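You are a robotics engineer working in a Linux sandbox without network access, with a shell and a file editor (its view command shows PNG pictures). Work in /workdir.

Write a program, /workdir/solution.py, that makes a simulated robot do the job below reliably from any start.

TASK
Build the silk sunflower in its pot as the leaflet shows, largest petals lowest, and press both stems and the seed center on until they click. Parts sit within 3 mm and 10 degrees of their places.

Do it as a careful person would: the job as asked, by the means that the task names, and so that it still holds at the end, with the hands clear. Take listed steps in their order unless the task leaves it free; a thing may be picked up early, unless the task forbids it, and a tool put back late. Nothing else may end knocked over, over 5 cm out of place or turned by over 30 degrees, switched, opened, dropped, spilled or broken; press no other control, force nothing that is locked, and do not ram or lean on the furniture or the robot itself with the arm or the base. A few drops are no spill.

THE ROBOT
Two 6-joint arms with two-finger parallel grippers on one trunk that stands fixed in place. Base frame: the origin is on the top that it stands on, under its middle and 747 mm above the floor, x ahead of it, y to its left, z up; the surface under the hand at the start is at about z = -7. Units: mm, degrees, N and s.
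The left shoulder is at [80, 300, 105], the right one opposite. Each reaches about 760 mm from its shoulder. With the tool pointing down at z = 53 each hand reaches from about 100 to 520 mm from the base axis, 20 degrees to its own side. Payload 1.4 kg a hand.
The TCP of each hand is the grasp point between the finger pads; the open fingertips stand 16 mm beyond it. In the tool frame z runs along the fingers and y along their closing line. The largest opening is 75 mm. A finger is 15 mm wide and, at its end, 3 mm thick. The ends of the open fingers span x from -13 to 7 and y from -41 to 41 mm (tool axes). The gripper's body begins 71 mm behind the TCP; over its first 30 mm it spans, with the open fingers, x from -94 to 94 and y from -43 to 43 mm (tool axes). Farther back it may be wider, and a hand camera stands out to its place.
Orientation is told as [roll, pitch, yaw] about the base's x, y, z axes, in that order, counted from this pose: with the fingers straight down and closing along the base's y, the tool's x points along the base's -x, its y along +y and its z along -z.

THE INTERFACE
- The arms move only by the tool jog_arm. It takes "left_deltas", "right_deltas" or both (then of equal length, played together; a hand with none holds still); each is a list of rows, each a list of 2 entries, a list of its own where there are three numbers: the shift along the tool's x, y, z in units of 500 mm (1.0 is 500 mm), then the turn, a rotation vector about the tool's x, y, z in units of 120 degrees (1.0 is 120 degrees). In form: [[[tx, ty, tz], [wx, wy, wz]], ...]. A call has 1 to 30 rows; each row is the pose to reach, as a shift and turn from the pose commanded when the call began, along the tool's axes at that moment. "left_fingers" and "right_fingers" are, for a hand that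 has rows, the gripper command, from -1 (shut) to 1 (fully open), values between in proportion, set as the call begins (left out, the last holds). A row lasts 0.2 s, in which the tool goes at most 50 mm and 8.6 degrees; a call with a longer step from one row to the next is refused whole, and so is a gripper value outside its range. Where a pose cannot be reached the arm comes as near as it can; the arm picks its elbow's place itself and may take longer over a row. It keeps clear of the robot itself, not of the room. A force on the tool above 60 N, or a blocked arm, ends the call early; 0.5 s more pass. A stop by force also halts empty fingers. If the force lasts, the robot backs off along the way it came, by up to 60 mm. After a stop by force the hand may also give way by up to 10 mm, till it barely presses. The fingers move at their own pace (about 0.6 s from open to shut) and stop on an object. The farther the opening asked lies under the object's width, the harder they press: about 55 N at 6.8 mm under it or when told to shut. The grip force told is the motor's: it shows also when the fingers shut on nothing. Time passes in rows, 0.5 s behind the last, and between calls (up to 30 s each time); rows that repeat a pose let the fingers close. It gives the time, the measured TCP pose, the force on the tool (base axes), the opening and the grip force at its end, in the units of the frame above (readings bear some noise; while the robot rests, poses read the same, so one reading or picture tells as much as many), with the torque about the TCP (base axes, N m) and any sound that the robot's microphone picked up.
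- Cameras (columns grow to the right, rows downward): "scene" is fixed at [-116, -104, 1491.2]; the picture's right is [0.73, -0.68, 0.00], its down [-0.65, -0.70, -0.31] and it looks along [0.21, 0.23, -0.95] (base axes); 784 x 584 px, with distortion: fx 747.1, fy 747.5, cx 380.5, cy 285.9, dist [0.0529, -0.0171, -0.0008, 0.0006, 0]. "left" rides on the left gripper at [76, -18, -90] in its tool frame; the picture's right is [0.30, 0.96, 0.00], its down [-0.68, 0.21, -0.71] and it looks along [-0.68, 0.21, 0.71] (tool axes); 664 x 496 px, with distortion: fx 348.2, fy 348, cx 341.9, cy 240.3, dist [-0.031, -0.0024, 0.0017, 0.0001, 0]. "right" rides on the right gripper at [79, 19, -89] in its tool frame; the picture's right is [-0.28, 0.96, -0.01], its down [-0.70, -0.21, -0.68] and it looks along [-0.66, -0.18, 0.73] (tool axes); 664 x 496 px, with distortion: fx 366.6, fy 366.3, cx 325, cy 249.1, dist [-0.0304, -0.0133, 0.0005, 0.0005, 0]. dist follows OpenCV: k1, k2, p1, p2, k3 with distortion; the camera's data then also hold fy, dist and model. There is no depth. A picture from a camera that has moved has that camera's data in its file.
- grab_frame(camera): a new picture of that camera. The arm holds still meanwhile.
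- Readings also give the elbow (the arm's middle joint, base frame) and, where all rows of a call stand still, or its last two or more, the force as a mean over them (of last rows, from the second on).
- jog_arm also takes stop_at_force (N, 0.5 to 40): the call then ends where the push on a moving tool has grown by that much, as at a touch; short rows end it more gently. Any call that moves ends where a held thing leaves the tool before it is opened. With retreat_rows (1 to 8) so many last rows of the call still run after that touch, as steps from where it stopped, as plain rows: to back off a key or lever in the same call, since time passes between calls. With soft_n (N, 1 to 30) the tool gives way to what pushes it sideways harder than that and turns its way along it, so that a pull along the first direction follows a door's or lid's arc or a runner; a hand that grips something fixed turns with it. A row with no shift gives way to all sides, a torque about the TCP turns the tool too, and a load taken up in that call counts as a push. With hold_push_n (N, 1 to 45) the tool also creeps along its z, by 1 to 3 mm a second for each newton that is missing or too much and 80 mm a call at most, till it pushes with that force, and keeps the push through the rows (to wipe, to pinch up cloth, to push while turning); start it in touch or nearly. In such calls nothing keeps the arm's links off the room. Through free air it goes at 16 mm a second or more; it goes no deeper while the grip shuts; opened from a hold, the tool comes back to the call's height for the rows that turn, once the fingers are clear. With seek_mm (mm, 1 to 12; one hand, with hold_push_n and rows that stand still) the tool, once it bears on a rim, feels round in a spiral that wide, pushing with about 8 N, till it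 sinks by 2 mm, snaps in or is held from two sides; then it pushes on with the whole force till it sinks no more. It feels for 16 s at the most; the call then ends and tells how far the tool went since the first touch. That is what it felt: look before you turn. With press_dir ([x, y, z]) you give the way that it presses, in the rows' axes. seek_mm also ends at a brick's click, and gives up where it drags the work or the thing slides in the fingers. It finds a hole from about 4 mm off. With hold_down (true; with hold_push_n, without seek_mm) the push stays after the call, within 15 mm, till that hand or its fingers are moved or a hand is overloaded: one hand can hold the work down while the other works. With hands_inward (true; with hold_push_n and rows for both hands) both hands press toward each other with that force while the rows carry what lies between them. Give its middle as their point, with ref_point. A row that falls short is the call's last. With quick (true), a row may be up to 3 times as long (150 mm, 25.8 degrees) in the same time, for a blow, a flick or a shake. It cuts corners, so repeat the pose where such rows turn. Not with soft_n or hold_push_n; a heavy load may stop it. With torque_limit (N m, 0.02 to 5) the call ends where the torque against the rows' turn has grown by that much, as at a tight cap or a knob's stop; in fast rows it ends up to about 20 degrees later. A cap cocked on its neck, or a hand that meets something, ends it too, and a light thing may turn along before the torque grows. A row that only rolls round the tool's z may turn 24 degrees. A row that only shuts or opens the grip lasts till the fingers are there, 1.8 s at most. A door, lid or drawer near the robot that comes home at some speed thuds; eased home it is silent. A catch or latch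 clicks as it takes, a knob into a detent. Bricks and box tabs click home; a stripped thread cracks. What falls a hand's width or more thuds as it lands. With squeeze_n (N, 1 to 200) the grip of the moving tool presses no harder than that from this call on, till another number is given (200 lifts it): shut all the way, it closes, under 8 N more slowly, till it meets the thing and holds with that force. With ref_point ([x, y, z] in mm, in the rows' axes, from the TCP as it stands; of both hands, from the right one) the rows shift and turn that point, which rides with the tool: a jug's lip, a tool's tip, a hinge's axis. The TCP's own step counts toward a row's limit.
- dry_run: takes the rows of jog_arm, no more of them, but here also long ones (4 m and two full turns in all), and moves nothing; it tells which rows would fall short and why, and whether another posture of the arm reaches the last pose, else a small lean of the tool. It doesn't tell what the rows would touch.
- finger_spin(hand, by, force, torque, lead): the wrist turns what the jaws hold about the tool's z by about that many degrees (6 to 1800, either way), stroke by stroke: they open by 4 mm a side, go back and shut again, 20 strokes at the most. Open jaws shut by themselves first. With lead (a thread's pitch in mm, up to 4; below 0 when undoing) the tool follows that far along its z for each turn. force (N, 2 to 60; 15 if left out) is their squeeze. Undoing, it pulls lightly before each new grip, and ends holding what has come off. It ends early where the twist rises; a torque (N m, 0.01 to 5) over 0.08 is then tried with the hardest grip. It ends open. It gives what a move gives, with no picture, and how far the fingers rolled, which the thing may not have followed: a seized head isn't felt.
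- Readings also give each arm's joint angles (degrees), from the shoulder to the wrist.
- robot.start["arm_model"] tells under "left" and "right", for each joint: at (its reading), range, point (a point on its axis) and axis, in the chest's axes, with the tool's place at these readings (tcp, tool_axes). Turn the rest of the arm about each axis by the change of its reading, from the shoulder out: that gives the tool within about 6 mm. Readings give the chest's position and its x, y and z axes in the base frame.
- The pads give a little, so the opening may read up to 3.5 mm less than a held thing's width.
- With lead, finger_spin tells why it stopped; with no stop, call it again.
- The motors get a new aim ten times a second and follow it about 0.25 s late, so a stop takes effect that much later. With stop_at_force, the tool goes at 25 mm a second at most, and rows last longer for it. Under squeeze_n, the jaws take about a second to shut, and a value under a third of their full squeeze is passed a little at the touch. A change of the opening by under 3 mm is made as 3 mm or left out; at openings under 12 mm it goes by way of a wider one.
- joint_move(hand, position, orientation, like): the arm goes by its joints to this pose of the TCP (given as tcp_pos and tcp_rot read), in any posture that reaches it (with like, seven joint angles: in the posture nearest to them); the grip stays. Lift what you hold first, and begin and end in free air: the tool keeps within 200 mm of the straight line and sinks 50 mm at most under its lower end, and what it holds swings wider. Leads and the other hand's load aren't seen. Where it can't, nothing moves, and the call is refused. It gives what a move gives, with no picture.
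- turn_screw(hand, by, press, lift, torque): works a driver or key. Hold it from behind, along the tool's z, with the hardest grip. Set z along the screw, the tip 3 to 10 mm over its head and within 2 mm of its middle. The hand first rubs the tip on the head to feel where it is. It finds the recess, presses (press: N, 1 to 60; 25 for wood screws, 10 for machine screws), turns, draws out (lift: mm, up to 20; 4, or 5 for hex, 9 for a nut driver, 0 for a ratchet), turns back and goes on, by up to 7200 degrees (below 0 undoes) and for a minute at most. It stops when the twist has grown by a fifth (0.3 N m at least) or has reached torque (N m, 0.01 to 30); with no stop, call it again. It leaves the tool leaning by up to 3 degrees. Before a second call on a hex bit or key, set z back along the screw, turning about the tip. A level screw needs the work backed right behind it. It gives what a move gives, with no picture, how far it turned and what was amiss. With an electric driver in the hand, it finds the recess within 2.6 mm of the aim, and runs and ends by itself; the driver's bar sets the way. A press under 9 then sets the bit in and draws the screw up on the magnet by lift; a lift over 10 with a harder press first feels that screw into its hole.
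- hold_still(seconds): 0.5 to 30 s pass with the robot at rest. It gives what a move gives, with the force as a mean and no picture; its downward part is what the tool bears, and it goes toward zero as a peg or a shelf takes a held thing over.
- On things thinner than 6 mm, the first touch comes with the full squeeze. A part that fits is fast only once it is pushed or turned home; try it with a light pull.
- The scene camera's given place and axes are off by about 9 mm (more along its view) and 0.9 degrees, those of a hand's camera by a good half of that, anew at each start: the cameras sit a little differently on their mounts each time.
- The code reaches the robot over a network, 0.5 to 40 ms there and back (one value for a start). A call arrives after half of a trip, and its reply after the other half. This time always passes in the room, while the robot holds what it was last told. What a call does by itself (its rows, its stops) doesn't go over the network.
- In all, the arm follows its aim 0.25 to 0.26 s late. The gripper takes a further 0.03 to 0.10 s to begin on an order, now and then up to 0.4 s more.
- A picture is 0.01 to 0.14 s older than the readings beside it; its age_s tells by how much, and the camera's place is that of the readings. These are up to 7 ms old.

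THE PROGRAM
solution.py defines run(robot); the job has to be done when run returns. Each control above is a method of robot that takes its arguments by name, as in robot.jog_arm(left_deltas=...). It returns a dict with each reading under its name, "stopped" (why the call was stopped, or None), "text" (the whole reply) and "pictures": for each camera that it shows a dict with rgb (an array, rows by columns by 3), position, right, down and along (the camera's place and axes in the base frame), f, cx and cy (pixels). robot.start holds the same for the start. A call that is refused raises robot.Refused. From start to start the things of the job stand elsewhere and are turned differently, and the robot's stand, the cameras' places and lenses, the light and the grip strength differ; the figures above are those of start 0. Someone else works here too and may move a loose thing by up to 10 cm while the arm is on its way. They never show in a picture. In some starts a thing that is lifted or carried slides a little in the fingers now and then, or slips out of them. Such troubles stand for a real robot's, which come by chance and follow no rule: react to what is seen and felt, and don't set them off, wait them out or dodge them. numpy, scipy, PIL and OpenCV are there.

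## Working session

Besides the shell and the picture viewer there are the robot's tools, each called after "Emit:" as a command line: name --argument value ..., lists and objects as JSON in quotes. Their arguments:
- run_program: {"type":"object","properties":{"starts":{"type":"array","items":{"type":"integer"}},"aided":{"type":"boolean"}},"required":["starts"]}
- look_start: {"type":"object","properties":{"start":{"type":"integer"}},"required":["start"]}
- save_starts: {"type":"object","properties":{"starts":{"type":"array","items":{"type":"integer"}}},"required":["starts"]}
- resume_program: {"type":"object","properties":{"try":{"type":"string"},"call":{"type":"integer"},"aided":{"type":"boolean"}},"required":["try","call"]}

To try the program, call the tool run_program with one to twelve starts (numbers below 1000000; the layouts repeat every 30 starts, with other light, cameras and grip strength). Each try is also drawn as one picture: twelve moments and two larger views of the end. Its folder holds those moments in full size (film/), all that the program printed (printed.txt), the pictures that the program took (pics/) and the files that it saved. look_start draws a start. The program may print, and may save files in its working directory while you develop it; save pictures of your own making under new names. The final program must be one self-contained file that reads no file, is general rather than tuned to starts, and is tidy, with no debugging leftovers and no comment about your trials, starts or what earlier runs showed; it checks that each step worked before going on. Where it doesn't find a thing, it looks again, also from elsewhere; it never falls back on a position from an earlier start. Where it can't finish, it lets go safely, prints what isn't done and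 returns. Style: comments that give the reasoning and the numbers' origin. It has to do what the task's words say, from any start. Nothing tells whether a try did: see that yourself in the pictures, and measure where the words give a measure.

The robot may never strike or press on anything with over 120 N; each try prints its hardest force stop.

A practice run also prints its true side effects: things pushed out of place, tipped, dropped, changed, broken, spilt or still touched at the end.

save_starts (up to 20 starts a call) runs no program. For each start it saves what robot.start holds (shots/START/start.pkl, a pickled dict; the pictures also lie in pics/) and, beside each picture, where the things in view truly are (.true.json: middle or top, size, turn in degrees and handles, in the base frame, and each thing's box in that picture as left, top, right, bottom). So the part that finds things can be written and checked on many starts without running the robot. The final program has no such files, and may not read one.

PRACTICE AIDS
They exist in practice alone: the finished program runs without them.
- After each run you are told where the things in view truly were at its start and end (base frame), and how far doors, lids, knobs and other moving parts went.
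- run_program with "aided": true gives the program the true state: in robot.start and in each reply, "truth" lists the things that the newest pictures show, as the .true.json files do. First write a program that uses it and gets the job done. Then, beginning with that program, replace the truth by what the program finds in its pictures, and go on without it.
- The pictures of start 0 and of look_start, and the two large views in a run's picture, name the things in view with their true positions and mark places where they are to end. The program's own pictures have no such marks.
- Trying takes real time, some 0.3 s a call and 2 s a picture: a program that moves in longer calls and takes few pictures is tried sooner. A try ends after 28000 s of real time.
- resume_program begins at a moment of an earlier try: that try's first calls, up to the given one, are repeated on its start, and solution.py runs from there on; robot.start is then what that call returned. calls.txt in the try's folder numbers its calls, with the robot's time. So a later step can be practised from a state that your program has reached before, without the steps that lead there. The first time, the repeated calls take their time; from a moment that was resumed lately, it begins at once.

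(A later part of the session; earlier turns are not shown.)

```bash
cd /workdir && tar czf bak/src_$(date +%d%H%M).tgz dev && wc -l dev/src/*.py && cat dev/src/10_math.py dev/src/20_kin.py dev/src/30_room.py dev/src/40_arm.py
```

```text
    74 dev/src/10_math.py
    98 dev/src/20_kin.py
   152 dev/src/30_room.py
   246 dev/src/40_arm.py
    93 dev/src/50_view.py
   131 dev/src/60_calib.py
   191 dev/src/62_edges.py
   132 dev/src/64_parts.py
   121 dev/src/66_spot.py
    75 dev/src/70_rig.py
   146 dev/src/72_look.py
   222 dev/src/74_survey.py
   241 dev/src/80_pick.py
   372 dev/src/85_build.py
  2294 total
import re
from contextlib import suppress
from functools import lru_cache

import cv2
import numpy as np
from scipy import ndimage
from scipy.spatial.transform import Rotation

UP = np.array([0.0, 0.0, 1.0])
TOOL_DOWN = np.diag([-1.0, 1.0, -1.0])  # tool axes at roll = pitch = yaw = 0


class Trouble(Exception):
    """A step did not work out; the message says what was seen or felt."""


class Cramped(Trouble):
    """No posture or path keeps the wanted room."""


class Lost(Trouble):
    """Trying again would not help."""


def turn(degrees):
    """Rotation matrix (or matrices) of a rotation vector in degrees."""
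    return Rotation.from_rotvec(np.radians(np.asarray(degrees, float))).as_matrix()


def turn_of(matrix):
    return np.degrees(Rotation.from_matrix(matrix).as_rotvec())


def unit(v):
    return v / np.maximum(np.linalg.norm(v, axis=-1, keepdims=True), 1e-9)


def norm(v):
    return np.linalg.norm(v, axis=-1)


def wrap(degrees):
    return (degrees + 180.0) % 360.0 - 180.0


def level(bearing):
    """Level unit vector(s) at a bearing in degrees."""
    a = np.radians(bearing)
    return np.stack([np.cos(a), np.sin(a), 0 * a], -1)


def bearing_of(v):
    return np.degrees(np.arctan2(v[..., 1], v[..., 0]))


def at_height(p, z):
    return np.array([p[0], p[1], z], float)


def tool_axes(yaw, lean):
    """Fingers swung from straight down toward the bearing `yaw`; the closing line stays level."""
    return turn(np.multiply.outer(yaw, UP)) @ turn(np.multiply.outer(lean, [0, -1, 0])) @ TOOL_DOWN


def angle_between(a, b):
    return np.degrees(np.arctan2(norm(np.cross(a, b)), a @ b))


def swing(a, b):
    """The shortest turn that takes the direction a to b."""
    return turn(unit(np.cross(a, b)) * angle_between(a, b))


# ---------------------------------------------------------------------------------------------
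# Arm geometry. Lengths and ranges are those of robot.start["arm_model"], turned to the posture
# with the upper arm upright and the tool pointing down. The left arm mirrors the right one.
# ---------------------------------------------------------------------------------------------
SIDES = {"left": 1.0, "right": -1.0}
REAL_JOINTS = [0, 1, 3, 4, 5, 6]  # the third of the seven readings is a dummy
UPRIGHT = np.array([0.0, 0.0, 90.0, 90.0, 90.0, 0.0])
# The elbow could open to 18 degrees, but an arm that straight is too unsteady to work with.
RANGES = np.array([[-148, 173], [-88, 118], [30, 175], [-88, 88], [2, 178], [-118, 118]], float)
LINKS = np.array([[0, 0, 64], [20, 0, 41], [0, 0, 264], [245, 0, 60], [0, 0, -74], [0, 0, 0]], float)
WRIST_TO_TCP = np.array([44.0, 0.0, 166.3])  # tool axes
STIFFNESS = np.array([80.0, 80, 80, 10, 10, 10])  # N m per radian, from the torque told against the lag


def foot_of(side):
    return np.array([60.0, 300.0 * side, 0.0])


def chain(side, q):
    """Joint origins, joint axes, link frames and the tool pose for rows of joint angles."""
    q = np.atleast_2d(q)
    axes = np.array([[0, 0, -side], [0, 1, 0], [0, 1, 0], [0, 1, 0], [side, 0, 0], [0, 0, side]], float)
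    p, R = np.tile(foot_of(side), (len(q), 1)), np.eye(3)[None]
    origins, frames = [], []
    for link, axis, angle in zip(LINKS, axes, (q - UPRIGHT).T):
        p = p + R @ link
        R = R @ turn(angle[:, None] * axis)
        origins.append(p)
        frames.append(R)
    origins, frames = np.stack(origins, 1), np.stack(frames, 1)
    R = R @ TOOL_DOWN
    return origins, np.einsum("nkij,kj->nki", frames, axes), frames, p + R @ WRIST_TO_TCP, R


def forward(side, q):
    p, R = chain(side, q)[3:]
    return (p[0], R[0]) if np.ndim(q) == 1 else (p, R)


def inverse(side, p, R):
    """Joint angles with the elbow up; NaN where out of reach. Axes 5 and 6 cross in the arm's plane."""
    wrist = p - R @ WRIST_TO_TCP - foot_of(side)
    heading = bearing_of(wrist)
    M = turn(np.multiply.outer(-heading, UP)) @ R @ TOOL_DOWN
    pitch, roll = np.arctan2(M[..., 0, 2], M[..., 2, 2]), np.arctan2(M[..., 1, 0], M[..., 1, 1])
    sideways = -np.arcsin(np.clip(M[..., 1, 2], -1, 1))
    shoulder, upper, fore, drop = LINKS[0] + LINKS[1], LINKS[2, 2], LINKS[3], -LINKS[4, 2]
    out = norm(wrist[..., :2]) - shoulder[0] + drop * np.sin(pitch)
    high = wrist[..., 2] - shoulder[2] + drop * np.cos(pitch)
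    span = np.hypot(out, high)
    cosine = (upper ** 2 + span ** 2 - fore @ fore) / (2 * upper * span)
    lift = np.arctan2(out, high) - np.arccos(np.where(np.abs(cosine) <= 1, cosine, np.nan))
    slope = np.arctan2(fore[2], fore[0]) - np.arctan2(high - upper * np.cos(lift), out - upper * np.sin(lift))
    angles = [-side * np.radians(heading), lift, slope - lift, pitch - slope, side * sideways, side * roll]
    return UPRIGHT + np.degrees(np.stack(angles, -1))


def joint_room(q):
    """Degrees left to the nearest joint stop; below zero where the posture is out of reach."""
    return np.nan_to_num(np.minimum(q - RANGES[:, 0], RANGES[:, 1] - q).min(-1), nan=-999.0)


def jacobian(side, q):
    """Shift of the TCP (mm) and turn of the tool (degrees) for one degree of each joint."""
    origins, axes, _, p, _ = chain(side, q)
    return np.vstack([np.radians(np.cross(axes[0], p[0] - origins[0])).T, axes[0].T])


def push_offsets(side, q, spot, push):
    """How far (degrees) the motors must aim past q for the tool point `spot` to push down (N).

    A hard push slants by up to 6 degrees away from the wrist, which spares that soft joint; its
    line still ends well inside the pot's foot.
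    """
    origins, axes, _, p, R = chain(side, q)
    levers = ((p + (R @ spot[..., None])[..., 0])[:, None] - origins) / 1000
    away = levers[:, 3:4] * [1, 1, 0]
    force = 0.18 * max(push - 20, 0) * away / np.maximum(norm(away), 0.05)[..., None] - push * UP
    return np.degrees((np.cross(levers, force) * axes).sum(2) / STIFFNESS).reshape(np.shape(q))


def steady(side, q):
    """Whether the arm's weight holds the shoulder to its usual side of the gear play."""
    return gravity_torque(side, q)[..., 1] > 0.3


def gravity_torque(side, q):
    """Torque of the arm's own weight at each joint (N m), from rough link masses."""
    origins, axes, _, _, R = chain(side, q)
    masses = [(1.4, 1, origins[:, 1:3].mean(1)), (1.0, 2, origins[:, 2:4].mean(1)),
              (0.5, 3, origins[:, 4]), (0.9, 5, origins[:, 4] + R @ [5.0, 0.0, 70.0])]
    torque = np.zeros(origins.shape[:2])
    for kg, last, middle in masses:
        moment = np.cross((middle[:, None] - origins) / 1000, -9.8 * kg * UP)
        torque[:, :last + 1] += (moment * axes).sum(2)[:, :last + 1]
    return torque if np.ndim(q) > 1 else torque[0]


# ---------------------------------------------------------------------------------------------
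# Keeping clear: the arm is a set of balls, everything else a few simple solids.
# ---------------------------------------------------------------------------------------------
class Post:
    """An upright cylinder."""

    def __init__(self, place, radius, low, high):
        self.place, self.radius, self.low, self.high = np.array(place[:2], float), radius, low, high

    def distance(self, points):
        out = norm(points[..., :2] - self.place) - self.radius
        over = np.maximum(points[..., 2] - self.high, self.low - points[..., 2])
        return np.hypot(np.maximum(out, 0), np.maximum(over, 0)) + np.minimum(np.maximum(out, over), 0)


class Box:
    def __init__(self, middle, axes, half):
        self.middle, self.axes, self.half = np.array(middle, float), axes, np.array(half, float)

    def distance(self, points):
        out = np.abs((points - self.middle) @ self.axes) - self.half
        return norm(np.maximum(out, 0)) + np.minimum(out.max(-1), 0)


class Balls:
    def __init__(self, middles, radii):
        self.middles, self.radii = middles, radii

    def distance(self, points):
        square = (points ** 2).sum(-1)[..., None] - 2 * points @ self.middles.T + (self.middles ** 2).sum(1)
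        return (np.sqrt(np.maximum(square, 0)) - self.radii).min(-1)


class Plane:
    """Everything behind a plane whose normal points to the free side."""

    def __init__(self, normal, offset):
        self.normal, self.offset = np.array(normal, float), offset

    def distance(self, points):
        return points @ self.normal - self.offset


def distance_to(solids, points):
    return np.min([solid.distance(points) for solid in solids], 0)


# The robot's own fixed parts: the mast between the arms, the arms' feet and foot plates.
STAND = ([Post([0, 0], 62, -20, 130), Post([-15, 0], 50, 130, 900)]
         + [Post(foot_of(side), 48, -20, 135) for side in SIDES.values()]
         + [Box(foot_of(side) + [0, 0, 8], np.eye(3), [38, 102, 16]) for side in SIDES.values()])

# The robot's own guard stops an arm about 2 cm before the feet, the plates and the upper mast.
GUARD = ([Post([-15, 0], 72, 220, 900)] + [Post(foot_of(side), 68, -20, 152) for side in SIDES.values()]
         + [Box(foot_of(side) + [0, 0, 8], np.eye(3), [56, 120, 34]) for side in SIDES.values()])

# Rows of x, y, z, radius in the tool frame, read off pictures of one hand taken by the other.
# A finger's y counts outward from its pad. The fingertips have to come close to things, so their
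# balls are SAFE_GAP smaller than they are.
SAFE_GAP = 7.0
FINGER_BALLS = np.array([[0, 1.5, 11, -3], [-2, 2, 4, 0], [-5, 3, -5, 3], [-10, 5, -18, 10], [-3, 9, -33, 12],
                         [-28, 8, -30, 13], [-4, 15, -54, 17], [-32, 13, -52, 18], [-60, 12, -56, 17],
                         [-88, 10, -58, 14]], float)
BODY_BALLS = np.array([[x, y, -78, 20] for x in (-10, -44, -80) for y in (-28, 0, 28)]
                      + [[-44, 0, z, 33] for z in (-105, -135, -165)]
                      + [[x, 0, -118 + x / 10, 12] for x in (0, 25, 50)], float)
CAMERA_BALL = np.array([5.0, 0.0, -16.0, 19.0])  # the housing, from the told place of the lens


def hand_balls(opening, camera):
    fingers = [(FINGER_BALLS + [0, opening / 2, 0, 0]) * [1, sign, 1, 1] for sign in (1, -1)]
    return np.vstack([CAMERA_BALL + [*camera, 0], *fingers, BODY_BALLS])


def arm_balls(arm, q, hand):
    """Middles (postures, balls, 3) and radii: the hand's balls, then wrist, forearm and upper arm."""
    origins, _, frames, p, R = chain(arm.side, q)
    middles = [p[:, None] + hand[:, :3] @ R.transpose(0, 2, 1),
               (origins[:, 4] + frames[:, 3] @ [65.0, 0, 0])[:, None], origins[:, 3:4]]
    radii = [hand[:, 3], [40, 45]]
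    for start, end, first, radius in ((2, 3, 0.0, 42.0), (1, 2, 0.5, 32.0)):
        share = np.linspace(first, 0.85, 5)[:, None]
        middles.append(origins[:, start, None] * (1 - share) + origins[:, end, None] * share)
        radii.append(np.full(5, radius))
    return (np.concatenate(middles, 1) - arm.foot) @ arm.tilt.T + arm.foot, np.concatenate(radii)


def clearance(arm, q, hand, solids=()):
    """Least gap (mm) for each posture: to the arm itself, to the robot's guard and to the solids."""
    middles, radii = arm_balls(arm, q, hand)
    count = len(hand)
    own = norm(middles[:, :count, None] - middles[:, None, -5:]) - radii[:count, None] - radii[-5:]
    guard = np.minimum((distance_to(GUARD, middles[:, :-5]) - radii[:-5]).min(1),
                       Post(arm.foot, 85, 60, 170).distance(middles[:, 0]) - radii[0])  # camera and shoulder
    guard = 2 * (guard - arm.shyness) - SAFE_GAP  # it is a margin itself, so half of any more will do
    return np.min([own.min((1, 2)), guard] + [(solid.distance(middles) - radii).min(1) for solid in solids], 0)


# How far (mm) the hand moves for one degree of each joint, roughly; spaces the checks on a path.
JOINT_STRIDE = np.array([7.0, 7.0, 6.5, 4.0, 3.0, 2.0])


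def between(a, b, stride):
    count = int(norm((b - a) * JOINT_STRIDE) / stride) + 2
    return a + np.linspace(0, 1, count)[:, None] * (b - a)


def find_path(start, goal, gap_at, margin, rng):
    """Joint waypoints, if any, that keep `margin`; near an end that has less, as much as that end has."""
    ends = np.array([start, goal])
    end_gaps = np.minimum(gap_at(ends), margin) - 2

    def free(a, b):
        q = between(a, b, 12)
        away = np.maximum(norm((q[:, None] - ends) * JOINT_STRIDE) - 25, 0)
        return bool(np.all(gap_at(q) >= np.minimum((end_gaps + 0.15 * away).min(1), margin)))

    if free(start, goal):
        return [goal]
    low = np.maximum(np.minimum(start, goal) - [25, 45, 45, 40, 10, 10], RANGES[:, 0] + 6)
    high = np.minimum(np.maximum(start, goal) + [25, 10, 25, 25, 10, 10], RANGES[:, 1] - 6)
    trees = [[[start]], [[goal]]]  # each node is kept as its way from the root
    for attempt in range(1500):
        grown, other = trees[attempt % 2], trees[1 - attempt % 2]
        aim = rng.uniform(low, high)
        way = min(grown, key=lambda w: norm((w[-1] - aim) * JOINT_STRIDE))
        step = aim - way[-1]
        node = way[-1] + step * min(1.0, rng.uniform(40, 250) / norm(step * JOINT_STRIDE))
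        if not upright_enough(node) or not free(way[-1], node):
            continue
        grown.append(way + [node])
        for meet in sorted(other, key=lambda w: norm((w[-1] - node) * JOINT_STRIDE))[:2]:
            if free(node, meet[-1]):
                path = way + [node] + meet[::-1]
                return straighten(path[::-1] if attempt % 2 else path, free)
    return []


def upright_enough(q):
    """The fingers point down or ahead, and the wrist stays in front of the arm's foot."""
    pitch = 180 - q[..., 1:4].sum(-1)
    return (pitch > -15) & (pitch < 70) & (chain(1.0, q * [0, 1, 1, 1, 1, 1])[0][:, 4, 0] > 120)


def straighten(path, free):
    out, here = [], 0
    while here < len(path) - 1:
        here = next(k for k in range(len(path) - 1, here, -1) if k == here + 1 or free(path[here], path[k]))
        out.append(path[here])
    return out


# ---------------------------------------------------------------------------------------------
# One arm: what its readings mean, and how to bring it somewhere.
# ---------------------------------------------------------------------------------------------
# A link lies at its motor's reading plus an offset (new at each start), a sag under the arm's
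# weight and half the gear play behind the last motion. These numbers come from camera fits.
SAG = np.array([0.0, 0.046, 0.055, 0.29, 0.87, 1.0])  # degrees per N m
PLAY = np.array([0.135, 0.015, 0.0, 0.0, 0.06, 0.035])  # degrees; weight holds joints 2 to 4 to one side
FOOT_TILT = np.array([0.0, -1.05, 0.0])  # the first joint's axis leans back against the table
FULL_OPENING = 75.0
ROW_MM, ROW_DEGREES = 32.0, 7.0  # well under the limits of 50 mm and 8.6 degrees
# Friction alone leaves a joint up to 1.3 degrees behind its command; these lags are pushes of 3 to 10 N.
TOUCH_LAG, RUB_LAG, MOST_LAG = 1.8, 2.4, 3.2


class Arm:
    def __init__(self, rig, name):
        self.rig, self.name, self.side = rig, name, SIDES[name]
        self.foot = foot_of(self.side)
        self.offset, self.sag, self.play = np.zeros(6), SAG.copy(), np.zeros(6)
        self.tilt = turn(FOOT_TILT)
        self.reading = None
        self.opening = FULL_OPENING  # as last ordered
        self.held = None  # a Thing in the tool frame
        self.source = None  # the held thing as it lay on the table
        self.tries = 0  # to put the held thing on the flower
        self.way_out = None  # the height to which the hand has to rise straight before it travels
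        self.shyness = 0.0  # more room (mm) for the robot's guard once that has stopped the arm, less in a fix
        self.trips = 1  # free moves since the command was last taken from the readings
        self.note(rig.robot.start)
        self.command = p, R = forward(self.side, self.reading)
        picture = rig.robot.start["pictures"][name]
        self.told_mount = R.T @ (picture["position"] - p), R.T @ camera_axes(picture)
        self.mount = self.told_mount
        self.rest = self.reading  # where it waits while the other arm works

    def note(self, reply):
        """Merge the rounded pose and joint readings, and follow the play in the gears."""
        name = self.name
        q = np.array(reply[name + "_joint angles"], float)[REAL_JOINTS]
        p, R = forward(self.side, q)
        told = Rotation.from_euler("xyz", reply[name + "_tcp_rot"], degrees=True).as_matrix() @ TOOL_DOWN
        misfit = np.r_[reply[name + "_tcp_pos"] - p, turn_of(told @ R.T), np.zeros(6)]
        q = q + np.linalg.lstsq(np.vstack([jacobian(self.side, q), np.eye(6)]), misfit, rcond=None)[0]
        if self.reading is not None:
            self.play = np.clip(self.play - (q - self.reading), -PLAY, PLAY)
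        self.reading = q
        self.force = np.array(reply.get(name + "_mean force", reply[name + "_force"]), float)
        self.width = float(reply[name + "_gripper_width"])

    def true_joints(self, reading, play=0.0):
        return reading + self.offset + self.sag * gravity_torque(self.side, reading) + play

    def reading_for(self, q):
        return 2 * q - self.true_joints(q)

    def pose_at(self, q):
        p, R = forward(self.side, q)
        return (p - self.foot) @ self.tilt.T + self.foot, self.tilt @ R

    @property
    def q(self):
        return self.true_joints(self.reading, self.play)

    @property
    def pose(self):
        return self.pose_at(self.q)

    @property
    def lag(self):
        return inverse(self.side, *self.command) - self.reading

    def point(self, spot):
        p, R = self.pose
        return p + R @ spot

    def solve(self, p, R):
        """True joint angles for tool poses, and the degrees that the motors have left to a stop."""
        q = inverse(self.side, (p - self.foot) @ self.tilt + self.foot, self.tilt.T @ R)
        q = np.where(np.isnan(q), -360.0, q)
        return q, joint_room(self.reading_for(q))

    def reach(self, p, R):
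        q, room = self.solve(p, R)
        if np.min(room) < 0.3:
            raise Trouble("a pose is out of the %s arm's reach" % self.name)
        return q

    def heading(self, point):
        return bearing_of(point - self.foot)

    def load(self):
        return np.zeros((0, 4)) if self.held is None else self.held.balls()

    def hand(self, opening=0.0):
        return np.vstack([hand_balls(max(self.width, self.opening, opening), self.told_mount[0]), self.load()])

    def balls(self, q):
        middles, radii = arm_balls(self, q, self.hand())
        return middles[0], radii

    def gaps(self, q, hand, without=()):
        return clearance(self, q, hand, self.rig.solids(self, without) + self.rig.bounds(without))

    def choose_rest(self):
        """High up, as far to its own side and as little ahead as the room allows."""
        headings, out = (a.ravel() for a in np.meshgrid(self.side * np.arange(-20.0, 81, 10), [215, 270, 330, 390]))
        q = inverse(self.side, self.foot + out[:, None] * level(headings) + 320 * UP, tool_axes(headings, 45.0))
        hand = self.hand(FULL_OPENING)
        middles, radii = arm_balls(self, q, hand)
        aside, ahead = (self.side * middles[..., 1] - radii).min(1), (middles[..., 0] + radii).max(1)
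        gaps = clearance(self, q, hand, [*self.rig.fixed.values(), *self.rig.bounds()])
        self.rest = q[np.argmax(20 * np.minimum(gaps, 50) + np.minimum(aside, 250) - 0.3 * ahead)]

    def send(self, poses, opening=None, **options):
        """Command tool poses as the motors read them, 30 rows at most."""
        p0, R0 = self.command
        rows = [[(R0.T @ (p - p0) / 500).tolist(), (turn_of(R0.T @ R) / 120).tolist()] for p, R in poses]
        if opening is not None:
            self.opening = min(opening, FULL_OPENING)
            options[self.name + "_fingers"] = 2 * self.opening / FULL_OPENING - 1
        try:
            reply = self.rig.note(self.rig.robot.jog_arm(**{self.name + "_deltas": rows}, **options))
        except self.rig.robot.Refused as refusal:
            raise Trouble("a move was refused (%s)" % refusal) from refusal
        if reply["stopped"] or "out of reach" in reply["text"]:
            # After a stop the command is the measured pose. Else it lies within the row that fell
            # short, which for a short row tells more than the readings do.
            way, row = [self.command, *poses], int((re.findall(r"row (\d+)", reply["text"]) or [1])[0])
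            short = not reply["stopped"] and norm(way[row][0] - way[row - 1][0]) < 8
            self.command = way[row - 1] if short else forward(self.side, self.reading)
            self.trips = 1
            self.shyness += 6.0 * ("would meet" in reply["text"])
            raise Trouble("the %s arm fell short (%s)" % (self.name, reply["stopped"] or "out of reach"))
        self.command = poses[-1]
        # A joint that turned back within the call has its play on the side of its last long stretch.
        joints = inverse(self.side, *map(np.array, zip(*poses)))
        for q in joints:
            self.play = np.where(np.abs(joints[-1] - q) > 1.5, PLAY * np.sign(q - joints[-1]), self.play)

    def drive(self, corners, speed=1.0, opening=None):
        """Go through motor postures, easing in and out, and come to rest."""
        corners = [inverse(self.side, *self.command), *corners]
        fine = np.vstack([between(a, b, 3) for a, b in zip(corners, corners[1:])])
        p, R = forward(self.side, fine)
        turned = norm(turn_of(R[1:] @ R[:-1].transpose(0, 2, 1)))
        effort = np.r_[0, np.cumsum(np.maximum(norm(np.diff(p, axis=0)) / ROW_MM, turned / ROW_DEGREES))] / speed
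        pace = np.r_[0.35, 0.8, np.ones(max(int(np.ceil(effort[-1] - 2.15)), 0)), 0.75, 0.25, 0.0]
        marks = np.cumsum(pace) / pace.sum() * effort[-1]
        poses = list(zip(*forward(self.side, np.stack([np.interp(marks, effort, joint) for joint in fine.T], 1))))
        for first in range(0, len(poses), 30):
            self.send(poses[first:first + 30], opening if first == 0 else None)

    def travel(self, q, opening=None, margin=25.0):
        """Go to a true posture round whatever is in the way."""
        self.withdraw()
        hand = self.hand(opening or 0.0)
        for gap in (margin, 16.0, 10.0):
            path = find_path(self.q, q, lambda x: self.gaps(x, hand), gap, self.rig.rng)
            if path:
                break
        else:
            raise Cramped("no clear way for the %s arm" % self.name)
        self.drive([self.reading_for(q) for q in path], 1.0 if self.held is None else 0.7, opening)
        # Friction leaves the tool to either side of its command, so over many free moves the
        # readings also tell where the command lies.
        self.trips += 1
        lag = np.clip(self.lag, -TOUCH_LAG, TOUCH_LAG)
        self.command = forward(self.side, self.reading + lag * min(1 - 1 / self.trips, 0.9))

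    def approach(self, p, R, opening=None):
        """Go to a pose from which the hand will work straight down."""
        self.travel(self.reach(p, R), opening)
        self.way_out = p[2]

    def withdraw(self):
        way_out, self.way_out = self.way_out, None
        if way_out is not None:
            p, R = self.pose
            heights = np.linspace(p[2], max(way_out, p[2]), 12)
            room = self.solve(p + (heights - p[2])[:, None] * UP, np.tile(R, (12, 1, 1)))[1]
            top = heights[max(np.cumprod(room > 0.5).sum() - 1, 0)]
            if top > p[2] + 3:
                self.line(at_height(p, top), R)

    def line(self, p, R=None, speed=0.4, opening=None):
        """Go straight to a true tool pose."""
        p0, R0 = self.pose
        turning = np.zeros(3) if R is None else turn_of(R @ R0.T)
        shares = np.linspace(0, 1, int(max(norm(p - p0) / 10, norm(turning) / 5)) + 2)[1:, None]
        self.drive(self.reading_for(self.reach(p0 + shares * (p - p0), turn(shares * turning) @ R0)), speed, opening)

    def nudge(self, shift):
        """Shift the command a little; False if the arm is under strain or the motors may not aim there."""
        p, R = self.pose_at(self.true_joints(inverse(self.side, *self.command)))
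        with suppress(Trouble):
            self.send([forward(self.side, self.reading_for(self.reach(p + shift, R)))])
            return np.abs(self.lag).max() < MOST_LAG
        return False

    def steer(self, error):
        """A sideways correction that does not overshoot even if just one joint comes unstuck."""
        J = jacobian(self.side, self.q)
        alone = norm(J[:2].T) * np.abs(np.linalg.solve(J, np.r_[unit(error[:2]), 0, 0, 0, 0]))
        return error[:2] * 0.85 / max(alone.max(), 1.2)

    def centre(self, spot, goal, within=0.45):
        """Bring the tool point `spot` over the goal. The joints stick and slip, so it takes tries."""
        for attempt in range(14):
            error = goal - self.point(spot)
            there = norm(error[:2]) < within + 0.03 * attempt and abs(error[2]) < 2.0 + 0.1 * attempt
            if there or not self.nudge(np.r_[self.steer(error), np.clip(0.4 * error[2], -3, 3)]):
                return

    def creep(self, spot, goal, step=2.0, slack=0.0, limit=TOUCH_LAG):
        """Move `spot` straight down or up to the goal, steering by the readings; False if it is held up.

        Errors under `slack` are let be: once a part is on its peg, the peg knows better.
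        """
        way = np.sign(goal[2] - self.point(spot)[2])
        for _ in range(int(abs(goal[2] - self.point(spot)[2]) / step) + 25):
            error = goal - self.point(spot)
            if way * error[2] < 0.6:
                return True
            bearing = self.lag * np.sign(push_offsets(self.side, self.q, spot, 1.0))
            aside = self.steer(error) * max(1 - slack / max(norm(error[:2]), 1e-6), 0)
            shift = np.r_[np.clip(aside, -2, 2), way * np.clip(0.6 * way * error[2], 0.8, step)]
            if way < 0 and bearing.max() > limit or not self.nudge(shift):
                break
        return False

    def relax(self):
        """Take the push off: command the place where the tool is."""
        with suppress(Trouble):
            self.drive([self.reading], 0.4)

    def fingers(self, opening, squeeze=None):
        """Give the fingers time to get there, even if the robot ends a call early."""
        for _ in range(3):
            with suppress(Trouble):
                self.send([self.command] * 7, opening, **({} if squeeze is None else {"squeeze_n": squeeze}))
                return

    def look(self):
        return View(self.rig.picture(self.name), self)
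```

```bash
cd /workdir && cat dev/src/50_view.py dev/src/60_calib.py dev/src/62_edges.py
```

```text
# ---------------------------------------------------------------------------------------------
# Pictures
# ---------------------------------------------------------------------------------------------
# A whole finger and its carriage as faces n . (x, y from the pad, z) <= d, to tell what they hide.
FINGER_FACES = [np.array([[0, -1, 0, 0], [0, 0, 1, 15], [1, 0, 0.06, 6.8], [-0.8, 0, 0.6, 14], [0, 0.95, 0.3, 7.2]]),
                np.array([[0, 0, 1, -62], [1, 0, 0, 15], [-1, 0, 0, 100]], float)]


def behind_fingers(eye, points, opening, margin=1.2):
    """Whether the fingers cut the lines from the eye to the points (all in the tool frame)."""
    hidden = np.zeros(points.shape[:-1], bool)
    for sign in (1, -1):
        for faces in FINGER_FACES:
            normals = faces[:, :3] * [1, sign, 1]
            closing = (points - eye) @ normals.T + 1e-9
            share = (faces[:, 3] + margin + faces[:, 1] * opening / 2 - normals @ eye) / closing
            enter, leave = np.where(closing < 0, share, 0).max(-1), np.where(closing > 0, share, 1).min(-1)
            hidden |= np.maximum(enter, 0) < np.minimum(leave, 1)
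    return hidden


def camera_axes(picture):
    u, _, v = np.linalg.svd(np.array([picture["right"], picture["down"], picture["along"]], float).T)
    return u @ v


class View:
    """A picture with its lens and its camera's place; for a hand camera, the calibrated place."""

    def __init__(self, picture, arm=None):
        self.rgb = np.ascontiguousarray(picture["rgb"][..., :3], np.uint8)
        self.smooth = cv2.GaussianBlur(self.rgb.astype(np.float32), (0, 0), 0.6)
        self.focal = np.array([picture["f"], picture.get("fy", picture["f"])], float)
        self.centre = np.array([picture["cx"], picture["cy"]], float)
        self.dist = np.array(picture.get("dist", np.zeros(5)), float)
        self.place, self.axes = np.array(picture["position"], float), camera_axes(picture)
        self.arm = arm
        if arm is not None:
            R = self.axes @ arm.told_mount[1].T
            self.reading = inverse(arm.side, self.place - R @ arm.told_mount[0], R)
            self.play, self.width = arm.play.copy(), arm.width
            self.relocate()

    def relocate(self):
        arm = self.arm
        self.tool = p, R = arm.pose_at(arm.true_joints(self.reading, self.play))
        self.place, self.axes = p + R @ arm.mount[0], R @ arm.mount[1]

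    def bend(self, xy):
        k1, k2, p1, p2, k3 = self.dist
        x, y = xy[..., 0], xy[..., 1]
        r2 = np.minimum(x * x + y * y, 2.5)  # the polynomial folds back far outside the picture
        k = 1 + r2 * (k1 + r2 * (k2 + r2 * k3))
        return np.stack([x * k + 2 * p1 * x * y + p2 * (r2 + 2 * x * x),
                         y * k + 2 * p2 * x * y + p1 * (r2 + 2 * y * y)], -1)

    def pixels(self, points):
        c = (points - self.place) @ self.axes
        return self.bend(c[..., :2] / np.maximum(c[..., 2:], 1e-3 * norm(c)[..., None])) * self.focal + self.centre

    def flat(self, pixels):
        """Where a pinhole camera with unit focal length would show these pixels."""
        seen = (np.asarray(pixels, float) - self.centre) / self.focal
        xy = seen
        for _ in range(6):
            xy = xy + seen - self.bend(xy)
        return xy

    def rays(self, pixels):
        xy = self.flat(pixels)
        return unit(np.concatenate([xy, np.ones_like(xy[..., :1])], -1) @ self.axes.T)

    def on_level(self, pixels, z):
        rays = self.rays(pixels)
        return self.place + rays * ((z - self.place[2]) / np.minimum(rays[..., 2:], -1e-3))

    def inside(self, pixels, border=2):
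        high = np.array(self.rgb.shape[1::-1]) - 1 - border
        return np.all((pixels >= border) & (pixels <= high), -1)

    def shows(self, points):
        """Whether points lie in the picture and are not hidden by this hand's fingers."""
        shown = self.inside(self.pixels(points), 5)
        if self.arm is not None:
            p, R = self.tool
            shown &= ~behind_fingers(self.arm.mount[0], (points - p) @ R, self.width)
        return shown

    def zoom(self, point):
        """Pixels per mm at a point."""
        return self.focal[0] / max((point - self.place) @ self.axes[:, 2], 1.0)


# ---------------------------------------------------------------------------------------------
# Calibration. The readings are off by degrees, the fits are a millimetre wide. So each start
# begins with pictures from many postures; the joint offsets and the cameras' mounts are those
# that make the same specks (leaflet, parts, room) line up in all of them.
# ---------------------------------------------------------------------------------------------
# Spreads of the unknowns: joint offsets, mount shift (mm), mount turn, foot tilt (degrees), sag.
SPREAD = np.array([0.7, 0.5, 0.5, 2.2, 1.2, 2.7] + [5.0] * 3 + [0.4] * 3 + [0.25] * 2 + [0.008, 0.02, 0.04])
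WOBBLE = 0.04  # degrees that a joint is off in one picture alone; now and then it is far more


def speck_tracks(views):
    """Specks seen in three or more views: view numbers, speck numbers, pinhole coordinates."""
    sift = cv2.SIFT_create(1100, contrastThreshold=0.02)
    found = []
    for view in views:
        keys, looks = sift.detectAndCompute(cv2.cvtColor(view.rgb, cv2.COLOR_RGB2GRAY), None)
        if looks is None:
            keys, looks = [], np.ones((0, 128), np.float32)
        pixels = np.array([key.pt for key in keys]).reshape(-1, 2) - 0.25  # SIFT's doubling shifts them
        found.append((view.flat(pixels), np.sqrt(looks / np.maximum(looks.sum(1, keepdims=True), 1))))
    parent = {}

    def root(node):
        while parent.setdefault(node, node) != node:
            node = parent[node]
        return node

    for i, (xy_i, looks_i) in enumerate(found):
        for j, (xy_j, looks_j) in enumerate(found[:i]):
            if min(len(xy_i), len(xy_j)) < 20:
                continue
            apart = np.sqrt(np.maximum(2 - 2 * looks_i @ looks_j.T, 0))
            best, two = apart.argmin(1), np.partition(apart, 1, axis=1)
            good = (two[:, 0] < 0.75 * two[:, 1]) & (apart.argmin(0)[best] == np.arange(len(best)))
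            good &= norm(xy_i - xy_j[best]) > 0.01  # specks on the fingers ride along
            good = np.flatnonzero(good)
            if len(good) < 16:
                continue
            _, agree = cv2.findEssentialMat(xy_i[good], xy_j[best[good]], np.eye(3), cv2.USAC_ACCURATE,
                                            0.999, 0.8 / views[i].focal[0])
            if agree is not None and agree.sum() >= 14:
                for k in good[agree[:, 0] > 0]:
                    parent[root((i, k))] = root((j, best[k]))
    tracks = {}
    for node in parent:
        tracks.setdefault(root(node), []).append(node)
    tracks = [t for t in tracks.values() if len({i for i, _ in t}) == len(t) >= 3]
    if len(tracks) < 100:
        raise Trouble("too few specks to calibrate the arms")
    return (np.array([i for t in tracks for i, _ in t]), np.repeat(np.arange(len(tracks)), list(map(len, tracks))),
            np.array([found[i][0][k] for t in tracks for i, k in t]))


def cross_matrix(v):
    return np.cross(np.eye(3), v[..., None, :])


def calibrate(arms, views, tracks=None):
    """Bundle adjustment. Sets the arms' offsets and mounts; gives the well-seen specks' places."""
    which, speck, seen = tracks or speck_tracks(views)
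    size, count = len(SPREAD), speck[-1] + 1
    owner = np.array([arms.index(view.arm) for view in views])
    readings, plays = np.array([v.reading for v in views]), np.array([v.play for v in views])
    focal = np.array([view.focal[0] for view in views])[which, None]
    columns = np.c_[size * owner[which, None] + np.arange(size), size * len(arms) + 6 * which[:, None] + np.arange(6)]

    def cameras(x):
        places, axes = np.zeros((len(views), 3)), np.zeros((len(views), 3, 3))
        for k, (arm, part) in enumerate(zip(arms, x)):
            arm.offset, arm.tilt = part[:6].copy(), turn(FOOT_TILT + [*part[12:14], 0])
            arm.sag = SAG + [0, *part[14:], 0, 0]
            arm.mount = arm.told_mount[0] + part[6:9], turn(part[9:12]) @ arm.told_mount[1]
            mine = owner == k
            p, R = arm.pose_at(arm.true_joints(readings[mine], plays[mine] + wobble[mine]))
            places[mine], axes[mine] = p + R @ arm.mount[0], R @ arm.mount[1]
        return places, axes

    def by_speck(values):
        return np.add.reduceat(values, np.searchsorted(speck, np.arange(count)))

    x, wobble = np.zeros((len(arms), size)), np.zeros((len(views), 6))
    places, axes = cameras(x)
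    # First guess: the depth along a speck's first ray at which its other rays pass nearest.
    rays = unit(np.einsum("nij,nj->ni", axes[which], np.c_[seen, np.ones(len(seen))]))
    first = np.searchsorted(speck, np.arange(count))
    tries = places[which[first], None] + np.geomspace(150, 5000, 40)[:, None] * rays[first, None]
    misses = by_speck(norm(unit(tries[speck] - places[which, None]) - rays[:, None]))
    points = tries[np.arange(count), misses.argmin(1)]

    for step in range(32):
        moves = []
        for k in range(size):
            nudged = cameras(x + 1e-3 * np.eye(size)[k])
            moves.append(np.c_[nudged[0] - places, np.radians(turn_of(nudged[1] @ axes.transpose(0, 2, 1)))] / 1e-3)
        moves = np.stack(moves, -1)
        sight = points[speck] - places[which]
        c = np.einsum("nji,nj->ni", axes[which], sight)
        depth = np.maximum(c[:, 2:], 30)
        error = (c[:, :2] / depth - seen) * focal
        # Wrong matches lose their say as the tolerance shrinks from 25 px to the specks' own noise.
        weight = 1 / np.sqrt(1 + (norm(error) / max(0.5, 25 * 0.82 ** step)) ** 2) / 0.6
        lens = np.concatenate([np.tile(np.eye(2), (len(c), 1, 1)), -(c[:, :2] / depth)[..., None]], 2)
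        d_point = (weight[:, None] * focal / depth)[..., None] * lens @ axes[which].transpose(0, 2, 1)
        d_own = np.concatenate([-d_point, d_point @ cross_matrix(sight)], 2) @ moves[which]
        d_arms = np.zeros((len(c), 2, x.size + wobble.size))
        np.put_along_axis(d_arms, columns[:, None], np.concatenate([d_own, d_own[..., :6]], 2), 2)
        misfit = (error * weight[:, None])[..., None]
        damping = (3 / norm(points - places.mean(0)))[:, None, None] ** 2 * np.eye(3)
        inverse_point = np.linalg.inv(by_speck(d_point.transpose(0, 2, 1) @ d_point) + damping)
        mixed, pull = by_speck(d_point.transpose(0, 2, 1) @ d_arms), by_speck(d_point.transpose(0, 2, 1) @ misfit)
        # The specks' places are eliminated first (Schur complement), which leaves a small system.
        prior = np.r_[np.tile(SPREAD, len(arms)) ** -2.0, 1 / (WOBBLE ** 2 + wobble.ravel() ** 2 / 4)]
        flat, shared = d_arms.reshape(-1, len(prior)), (inverse_point @ mixed).reshape(-1, len(prior))
        normal = flat.T @ flat + np.diag(prior) - shared.T @ mixed.reshape(shared.shape)
        slope = flat.T @ misfit.ravel() + prior * np.r_[x.ravel(), wobble.ravel()] - shared.T @ pull.ravel()
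        change = -np.linalg.solve(normal, slope)
        points -= (inverse_point @ (pull + mixed @ change[:, None]))[..., 0]
        x += change[:x.size].reshape(x.shape)
        wobble += change[x.size:].reshape(wobble.shape)
        places, axes = cameras(x)

    for view in views:
        view.relocate()
    good = norm(error) < 1.5
    if min(good[owner[which] == k].sum() for k in range(len(arms))) < 300:
        raise Trouble("the pictures do not agree well enough to calibrate the arms")
    spread = np.sqrt(np.trace(inverse_point, axis1=1, axis2=2))
    DEBUG.update(x=x, cov=np.linalg.inv(normal), err=norm(error), which=which, wobble=wobble)
    return points[(by_speck(good.astype(int)) >= 3) & (spread < 5)]


# ---------------------------------------------------------------------------------------------
# Measuring: a model's edges are drawn into the pictures and moved until they lie on real edges.
# ---------------------------------------------------------------------------------------------
# How much a colour looks like a kind of surface. Only differences across an edge are used, so
# the cameras' colour casts do not matter.
def green(c):
    return (2 * c[..., 1] - c[..., 0] - c[..., 2]) / (c.sum(-1) + 30) * 2


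def pure_green(c):
    return (c[..., 1] - c[..., 0]) / (c.sum(-1) + 30) * 4


def red(c):
    return (c[..., 0] - c[..., 1]) / (c.sum(-1) + 30) * 2


def dark(c):
    return -np.log(c.sum(-1) + 30)


class Edges:
    """Points on a model's edges, with a direction that points outward in the picture.

    `tint` tells what the inner side should look like; None stands for any change of colour.
    """

    def __init__(self, points, tangents, outward, tint):
        self.points, self.tangents, self.outward, self.tint = points, tangents, outward, tint

    def keep(self, chosen):
        return Edges(self.points[chosen], self.tangents[chosen], self.outward[chosen], self.tint)

    def drawn(self, view, p, R):
        """Pixels and their outward normals."""
        points = p + self.points @ R.T
        pixels = view.pixels(points)
        normals = unit(view.pixels(points + 0.2 * self.tangents @ R.T) - pixels)[:, ::-1] * [1, -1]
        side = ((view.pixels(points + 0.2 * self.outward @ R.T) - pixels) * normals).sum(1, keepdims=True)
        return pixels, normals * np.where(side < 0, -1, 1)


def colours_at(view, pixels):
    flat = pixels.reshape(len(pixels), -1, 2).astype(np.float32)
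    return cv2.remap(view.smooth, flat, None, cv2.INTER_LINEAR,
                     borderMode=cv2.BORDER_REPLICATE).reshape(pixels.shape[:-1] + (3,))


def edge_strength(view, pixels, normals, tint):
    """From 0 to 1: how clear an edge of the right kind runs through these pixels."""
    inner, before, behind, outer = (colours_at(view, pixels + k * normals) for k in (-2.0, -0.8, 0.8, 2.0))
    step = norm(before - behind) / np.sqrt(before.mean(-1) + behind.mean(-1) + 30)
    strength = step / (step + 1.0)
    if tint is not None:
        strength = strength * np.clip((tint(inner) - tint(outer)) / 0.08, 0, 1)
    return strength * view.inside(pixels, 3)


def best_shift(view, drawn, reach):
    """The shift of the whole drawing (pixels) that puts most of it on edges."""
    best = np.zeros(2)
    for spacing, count in ((2.0, int(reach / 2) + 1), (0.7, 3)):
        steps = np.arange(-count, count + 1) * spacing
        shifts = best + np.stack(np.meshgrid(steps, steps), -1).reshape(-1, 2)
        score = sum(edge_strength(view, pixels[::2, None] + shifts, normals[::2, None], tint).sum(0)
                    for pixels, normals, tint in drawn)
        best = shifts[np.argmax(score * (1 - 0.1 * (norm(shifts) / reach) ** 2))]
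    return best


def nearest_edges(view, pixels, normals, tint, reach):
    """For each point: the way along its normal to the edge (pixels), and that edge's strength."""
    steps = np.arange(-reach - 0.5, reach + 0.6, 0.5)
    spots = pixels[:, None] + steps[:, None] * normals[:, None]
    along = normals[:, None, ::-1] * [1, -1]
    strength = np.mean([edge_strength(view, spots + k * along, normals[:, None], tint) for k in (-1, 0, 1)], 0)
    peaks = strength[:, 1:-1] * (strength[:, 1:-1] >= np.maximum(strength[:, :-2], strength[:, 2:]))
    peak = (peaks * (1 - 0.3 * (steps[1:-1] / reach) ** 2)).argmax(1)
    a, b, c = (strength[np.arange(len(peak)), peak + k] for k in range(3))
    fine = np.clip(0.5 * (a - c) / np.minimum(a - 2 * b + c, -1e-6), -1, 1)
    return steps[peak + 1] + 0.5 * fine, peaks[np.arange(len(peak)), peak]


class Fit:
    """Where a model was found: place, axes and size, and the share and number of its edge points seen."""

    def __init__(self, p, R, scale, shares=(0.0,), hits=0):
        self.p, self.R, self.scale, self.shares, self.hits = p, R, scale, shares, hits
        self.share = min(shares)


def fit_model(model, views, p, R, scale, spread, search=0.0, slack=0.35, about=None):
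    """Fit a model's pose to all views at once.

    `spread` is how far the guess may be off: three shifts (mm), three turns about its own axes
    (degrees), and the scale. `about` gives another pivot for the turns and other axes for the shifts.
    `search` (mm) first slides the drawing over each picture.
    `slack` (mm) is how far each picture may be off on its own, for the play in the gears.
    """
    pivot, axes = about or (p, np.eye(3))

    def pose(x):
        turned = R @ turn(x[3:6])
        return pivot + axes @ x[:3] + turned @ R.T @ (p - pivot), turned * (scale + x[6])

    # Behind the pose come, for each view: its shift, and how much blur swells or shrinks things.
    zooms = [view.zoom(p) for view in views]
    spreads = np.r_[np.maximum(spread, 1e-4), np.ravel([[slack * z + 1e-3] * 2 + [0.3] * 2 for z in zooms])]
    x = np.zeros(len(spreads))
    for reach in (4.0, 3.0, 2.0, 2.0, 1.5):
        rows, misfits, weights, shares, hits = [], [], [], [], 0
        here = pose(x)
        for k, view in enumerate(views):
            groups = [edges.keep(view.shows(here[0] + edges.points @ here[1].T))
                      for edges in model.edges(np.linalg.solve(here[1], view.place - here[0]))]
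            groups = [edges for edges in groups if len(edges.points)]
            drawn = [(*edges.drawn(view, *here), edges.tint) for edges in groups]
            own = slice(7 + 4 * k, 11 + 4 * k)
            shift = best_shift(view, drawn, search * zooms[k]) if search and drawn else x[own][:2]
            seen = []
            for edges, (pixels, normals, tint) in zip(groups, drawn):
                way, strength = nearest_edges(view, pixels + shift, normals, tint, reach)
                slope = np.zeros((len(way), len(x)))
                for i in range(7):
                    nudged = pose(x + 1e-3 * np.eye(len(x))[i])
                    slope[:, i] = ((view.pixels(nudged[0] + edges.points @ nudged[1].T) - pixels) * normals).sum(1) * 1e3
                slope[:, own] = np.c_[normals, np.tile([tint is dark, tint is not dark], (len(way), 1))]
                misfit = way + normals @ shift - slope[:, own] @ x[own]
                rows.append(slope)
                misfits.append(misfit)
                weights.append(np.clip((strength - 0.15) / 0.35, 0, 1))
                seen.append((strength > 0.25) & (np.abs(misfit) < 0.9))
            shares.append(sum(map(np.sum, seen)) / max(sum(map(len, seen)), 30))
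            hits += sum(map(np.sum, seen))
        if not rows:
            return Fit(p, R, scale)
        slope, misfit, weight = np.vstack(rows), np.concatenate(misfits), np.concatenate(weights)
        change, tolerance = np.zeros(len(x)), np.geomspace(30 if search else reach, 0.35 * reach, 6)
        for limit in tolerance:
            # Neighbouring points share their errors, so each counts as good to about a pixel.
            w = weight / (1 + ((misfit - slope @ change) / limit) ** 2) ** 2
            normal = slope.T @ (w[:, None] * slope) + np.diag(spreads ** -2.0)
            change = np.linalg.solve(normal, slope.T @ (w * misfit) - x / spreads ** 2)
        x, search = x + change, 0.0
    DEBUG.update(fitx=x)
    return Fit(pose(x)[0], R @ turn(x[3:6]), scale + x[6], shares, hits)


class Round:
    """A turned part: its profile as (radius, height) from the middle of its top, downward."""

    def __init__(self, profile, tint, rims=(), lowest=-np.inf, spacing=1.0):
        self.profile, self.tint, self.spacing = np.array(profile, float), tint, spacing
        self.rims = rims  # circles on its top: radius, height, tint of the inner side, arc (degrees)
        self.lowest = lowest  # the outline is not looked for below this height

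    def above(self, lowest):
        return Round(self.profile, self.tint, self.rims, max(lowest, self.lowest), self.spacing)

    def covers(self, eye, points):
        """Whether the lines from the eye through the points meet the part."""
        tall = np.diff(self.profile[:, 1]) < 0
        (r0, z0), (r1, z1) = self.profile[:-1][tall].T, self.profile[1:][tall].T
        rays = points - eye
        run = rays[:, None, :2] / np.where(np.abs(rays[:, 2]) < 1e-3, 1e-3, rays[:, 2])[:, None, None]
        start, change = eye[:2] + run * (z0 - eye[2])[:, None], run * (z1 - z0)[:, None]
        a, b = (change ** 2).sum(2) - (r1 - r0) ** 2, (start * change).sum(2) - r0 * (r1 - r0)
        c, u = (start ** 2).sum(2) - r0 ** 2, np.clip(-b / np.maximum(a, 1e-9), 0, 1)
        return (np.minimum(np.minimum(c, a + 2 * b + c), (a * u + 2 * b) * u + c) < 0).any(1)

    def circle(self, eye, radius, z, arc=(0, 180)):
        angles = np.linspace(-180, 180, max(int(6.3 * radius / self.spacing), 30), endpoint=False)
        angles = angles[(np.abs(angles) >= arc[0]) & (np.abs(angles) <= arc[1])] + bearing_of(eye)
        return radius * level(angles) + z * UP, level(angles + 90), level(angles)

    def edges(self, eye):
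        parts = [self.circle(eye, r, z)[:2] for r, z in self.profile]
        for (r0, z0), (r1, z1) in zip(self.profile, self.profile[1:]):
            if z0 - z1 > 3:
                cosine = (r0 + (r1 - r0) * (eye[2] - z0) / (z1 - z0)) / max(norm(eye[:2]), 1e-3)
                shares = np.linspace(0, 1, int((z0 - z1) / self.spacing) + 2)[1:-1, None]
                for sign in (1, -1) if abs(cosine) < 1 else ():
                    out = level(bearing_of(eye) + sign * np.degrees(np.arccos(cosine)))
                    top, bottom = r0 * out + z0 * UP, r1 * out + z1 * UP
                    parts.append((top + shares * (bottom - top), np.tile(unit(bottom - top), (len(shares), 1))))
        points, tangents = (np.vstack(column) for column in zip(*parts))
        across = unit(np.cross(tangents, points - eye))
        one, other = self.covers(eye, points + 0.1 * across), self.covers(eye, points - 0.1 * across)
        outline = Edges(points, tangents, np.where(one[:, None], -across, across), self.tint)
        return ([outline.keep((one != other) & (points[:, 2] > self.lowest))]
                + [Edges(*self.circle(eye, r, z, arc), tint) for r, z, tint, arc in self.rims if eye[2] > z + 5])
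```

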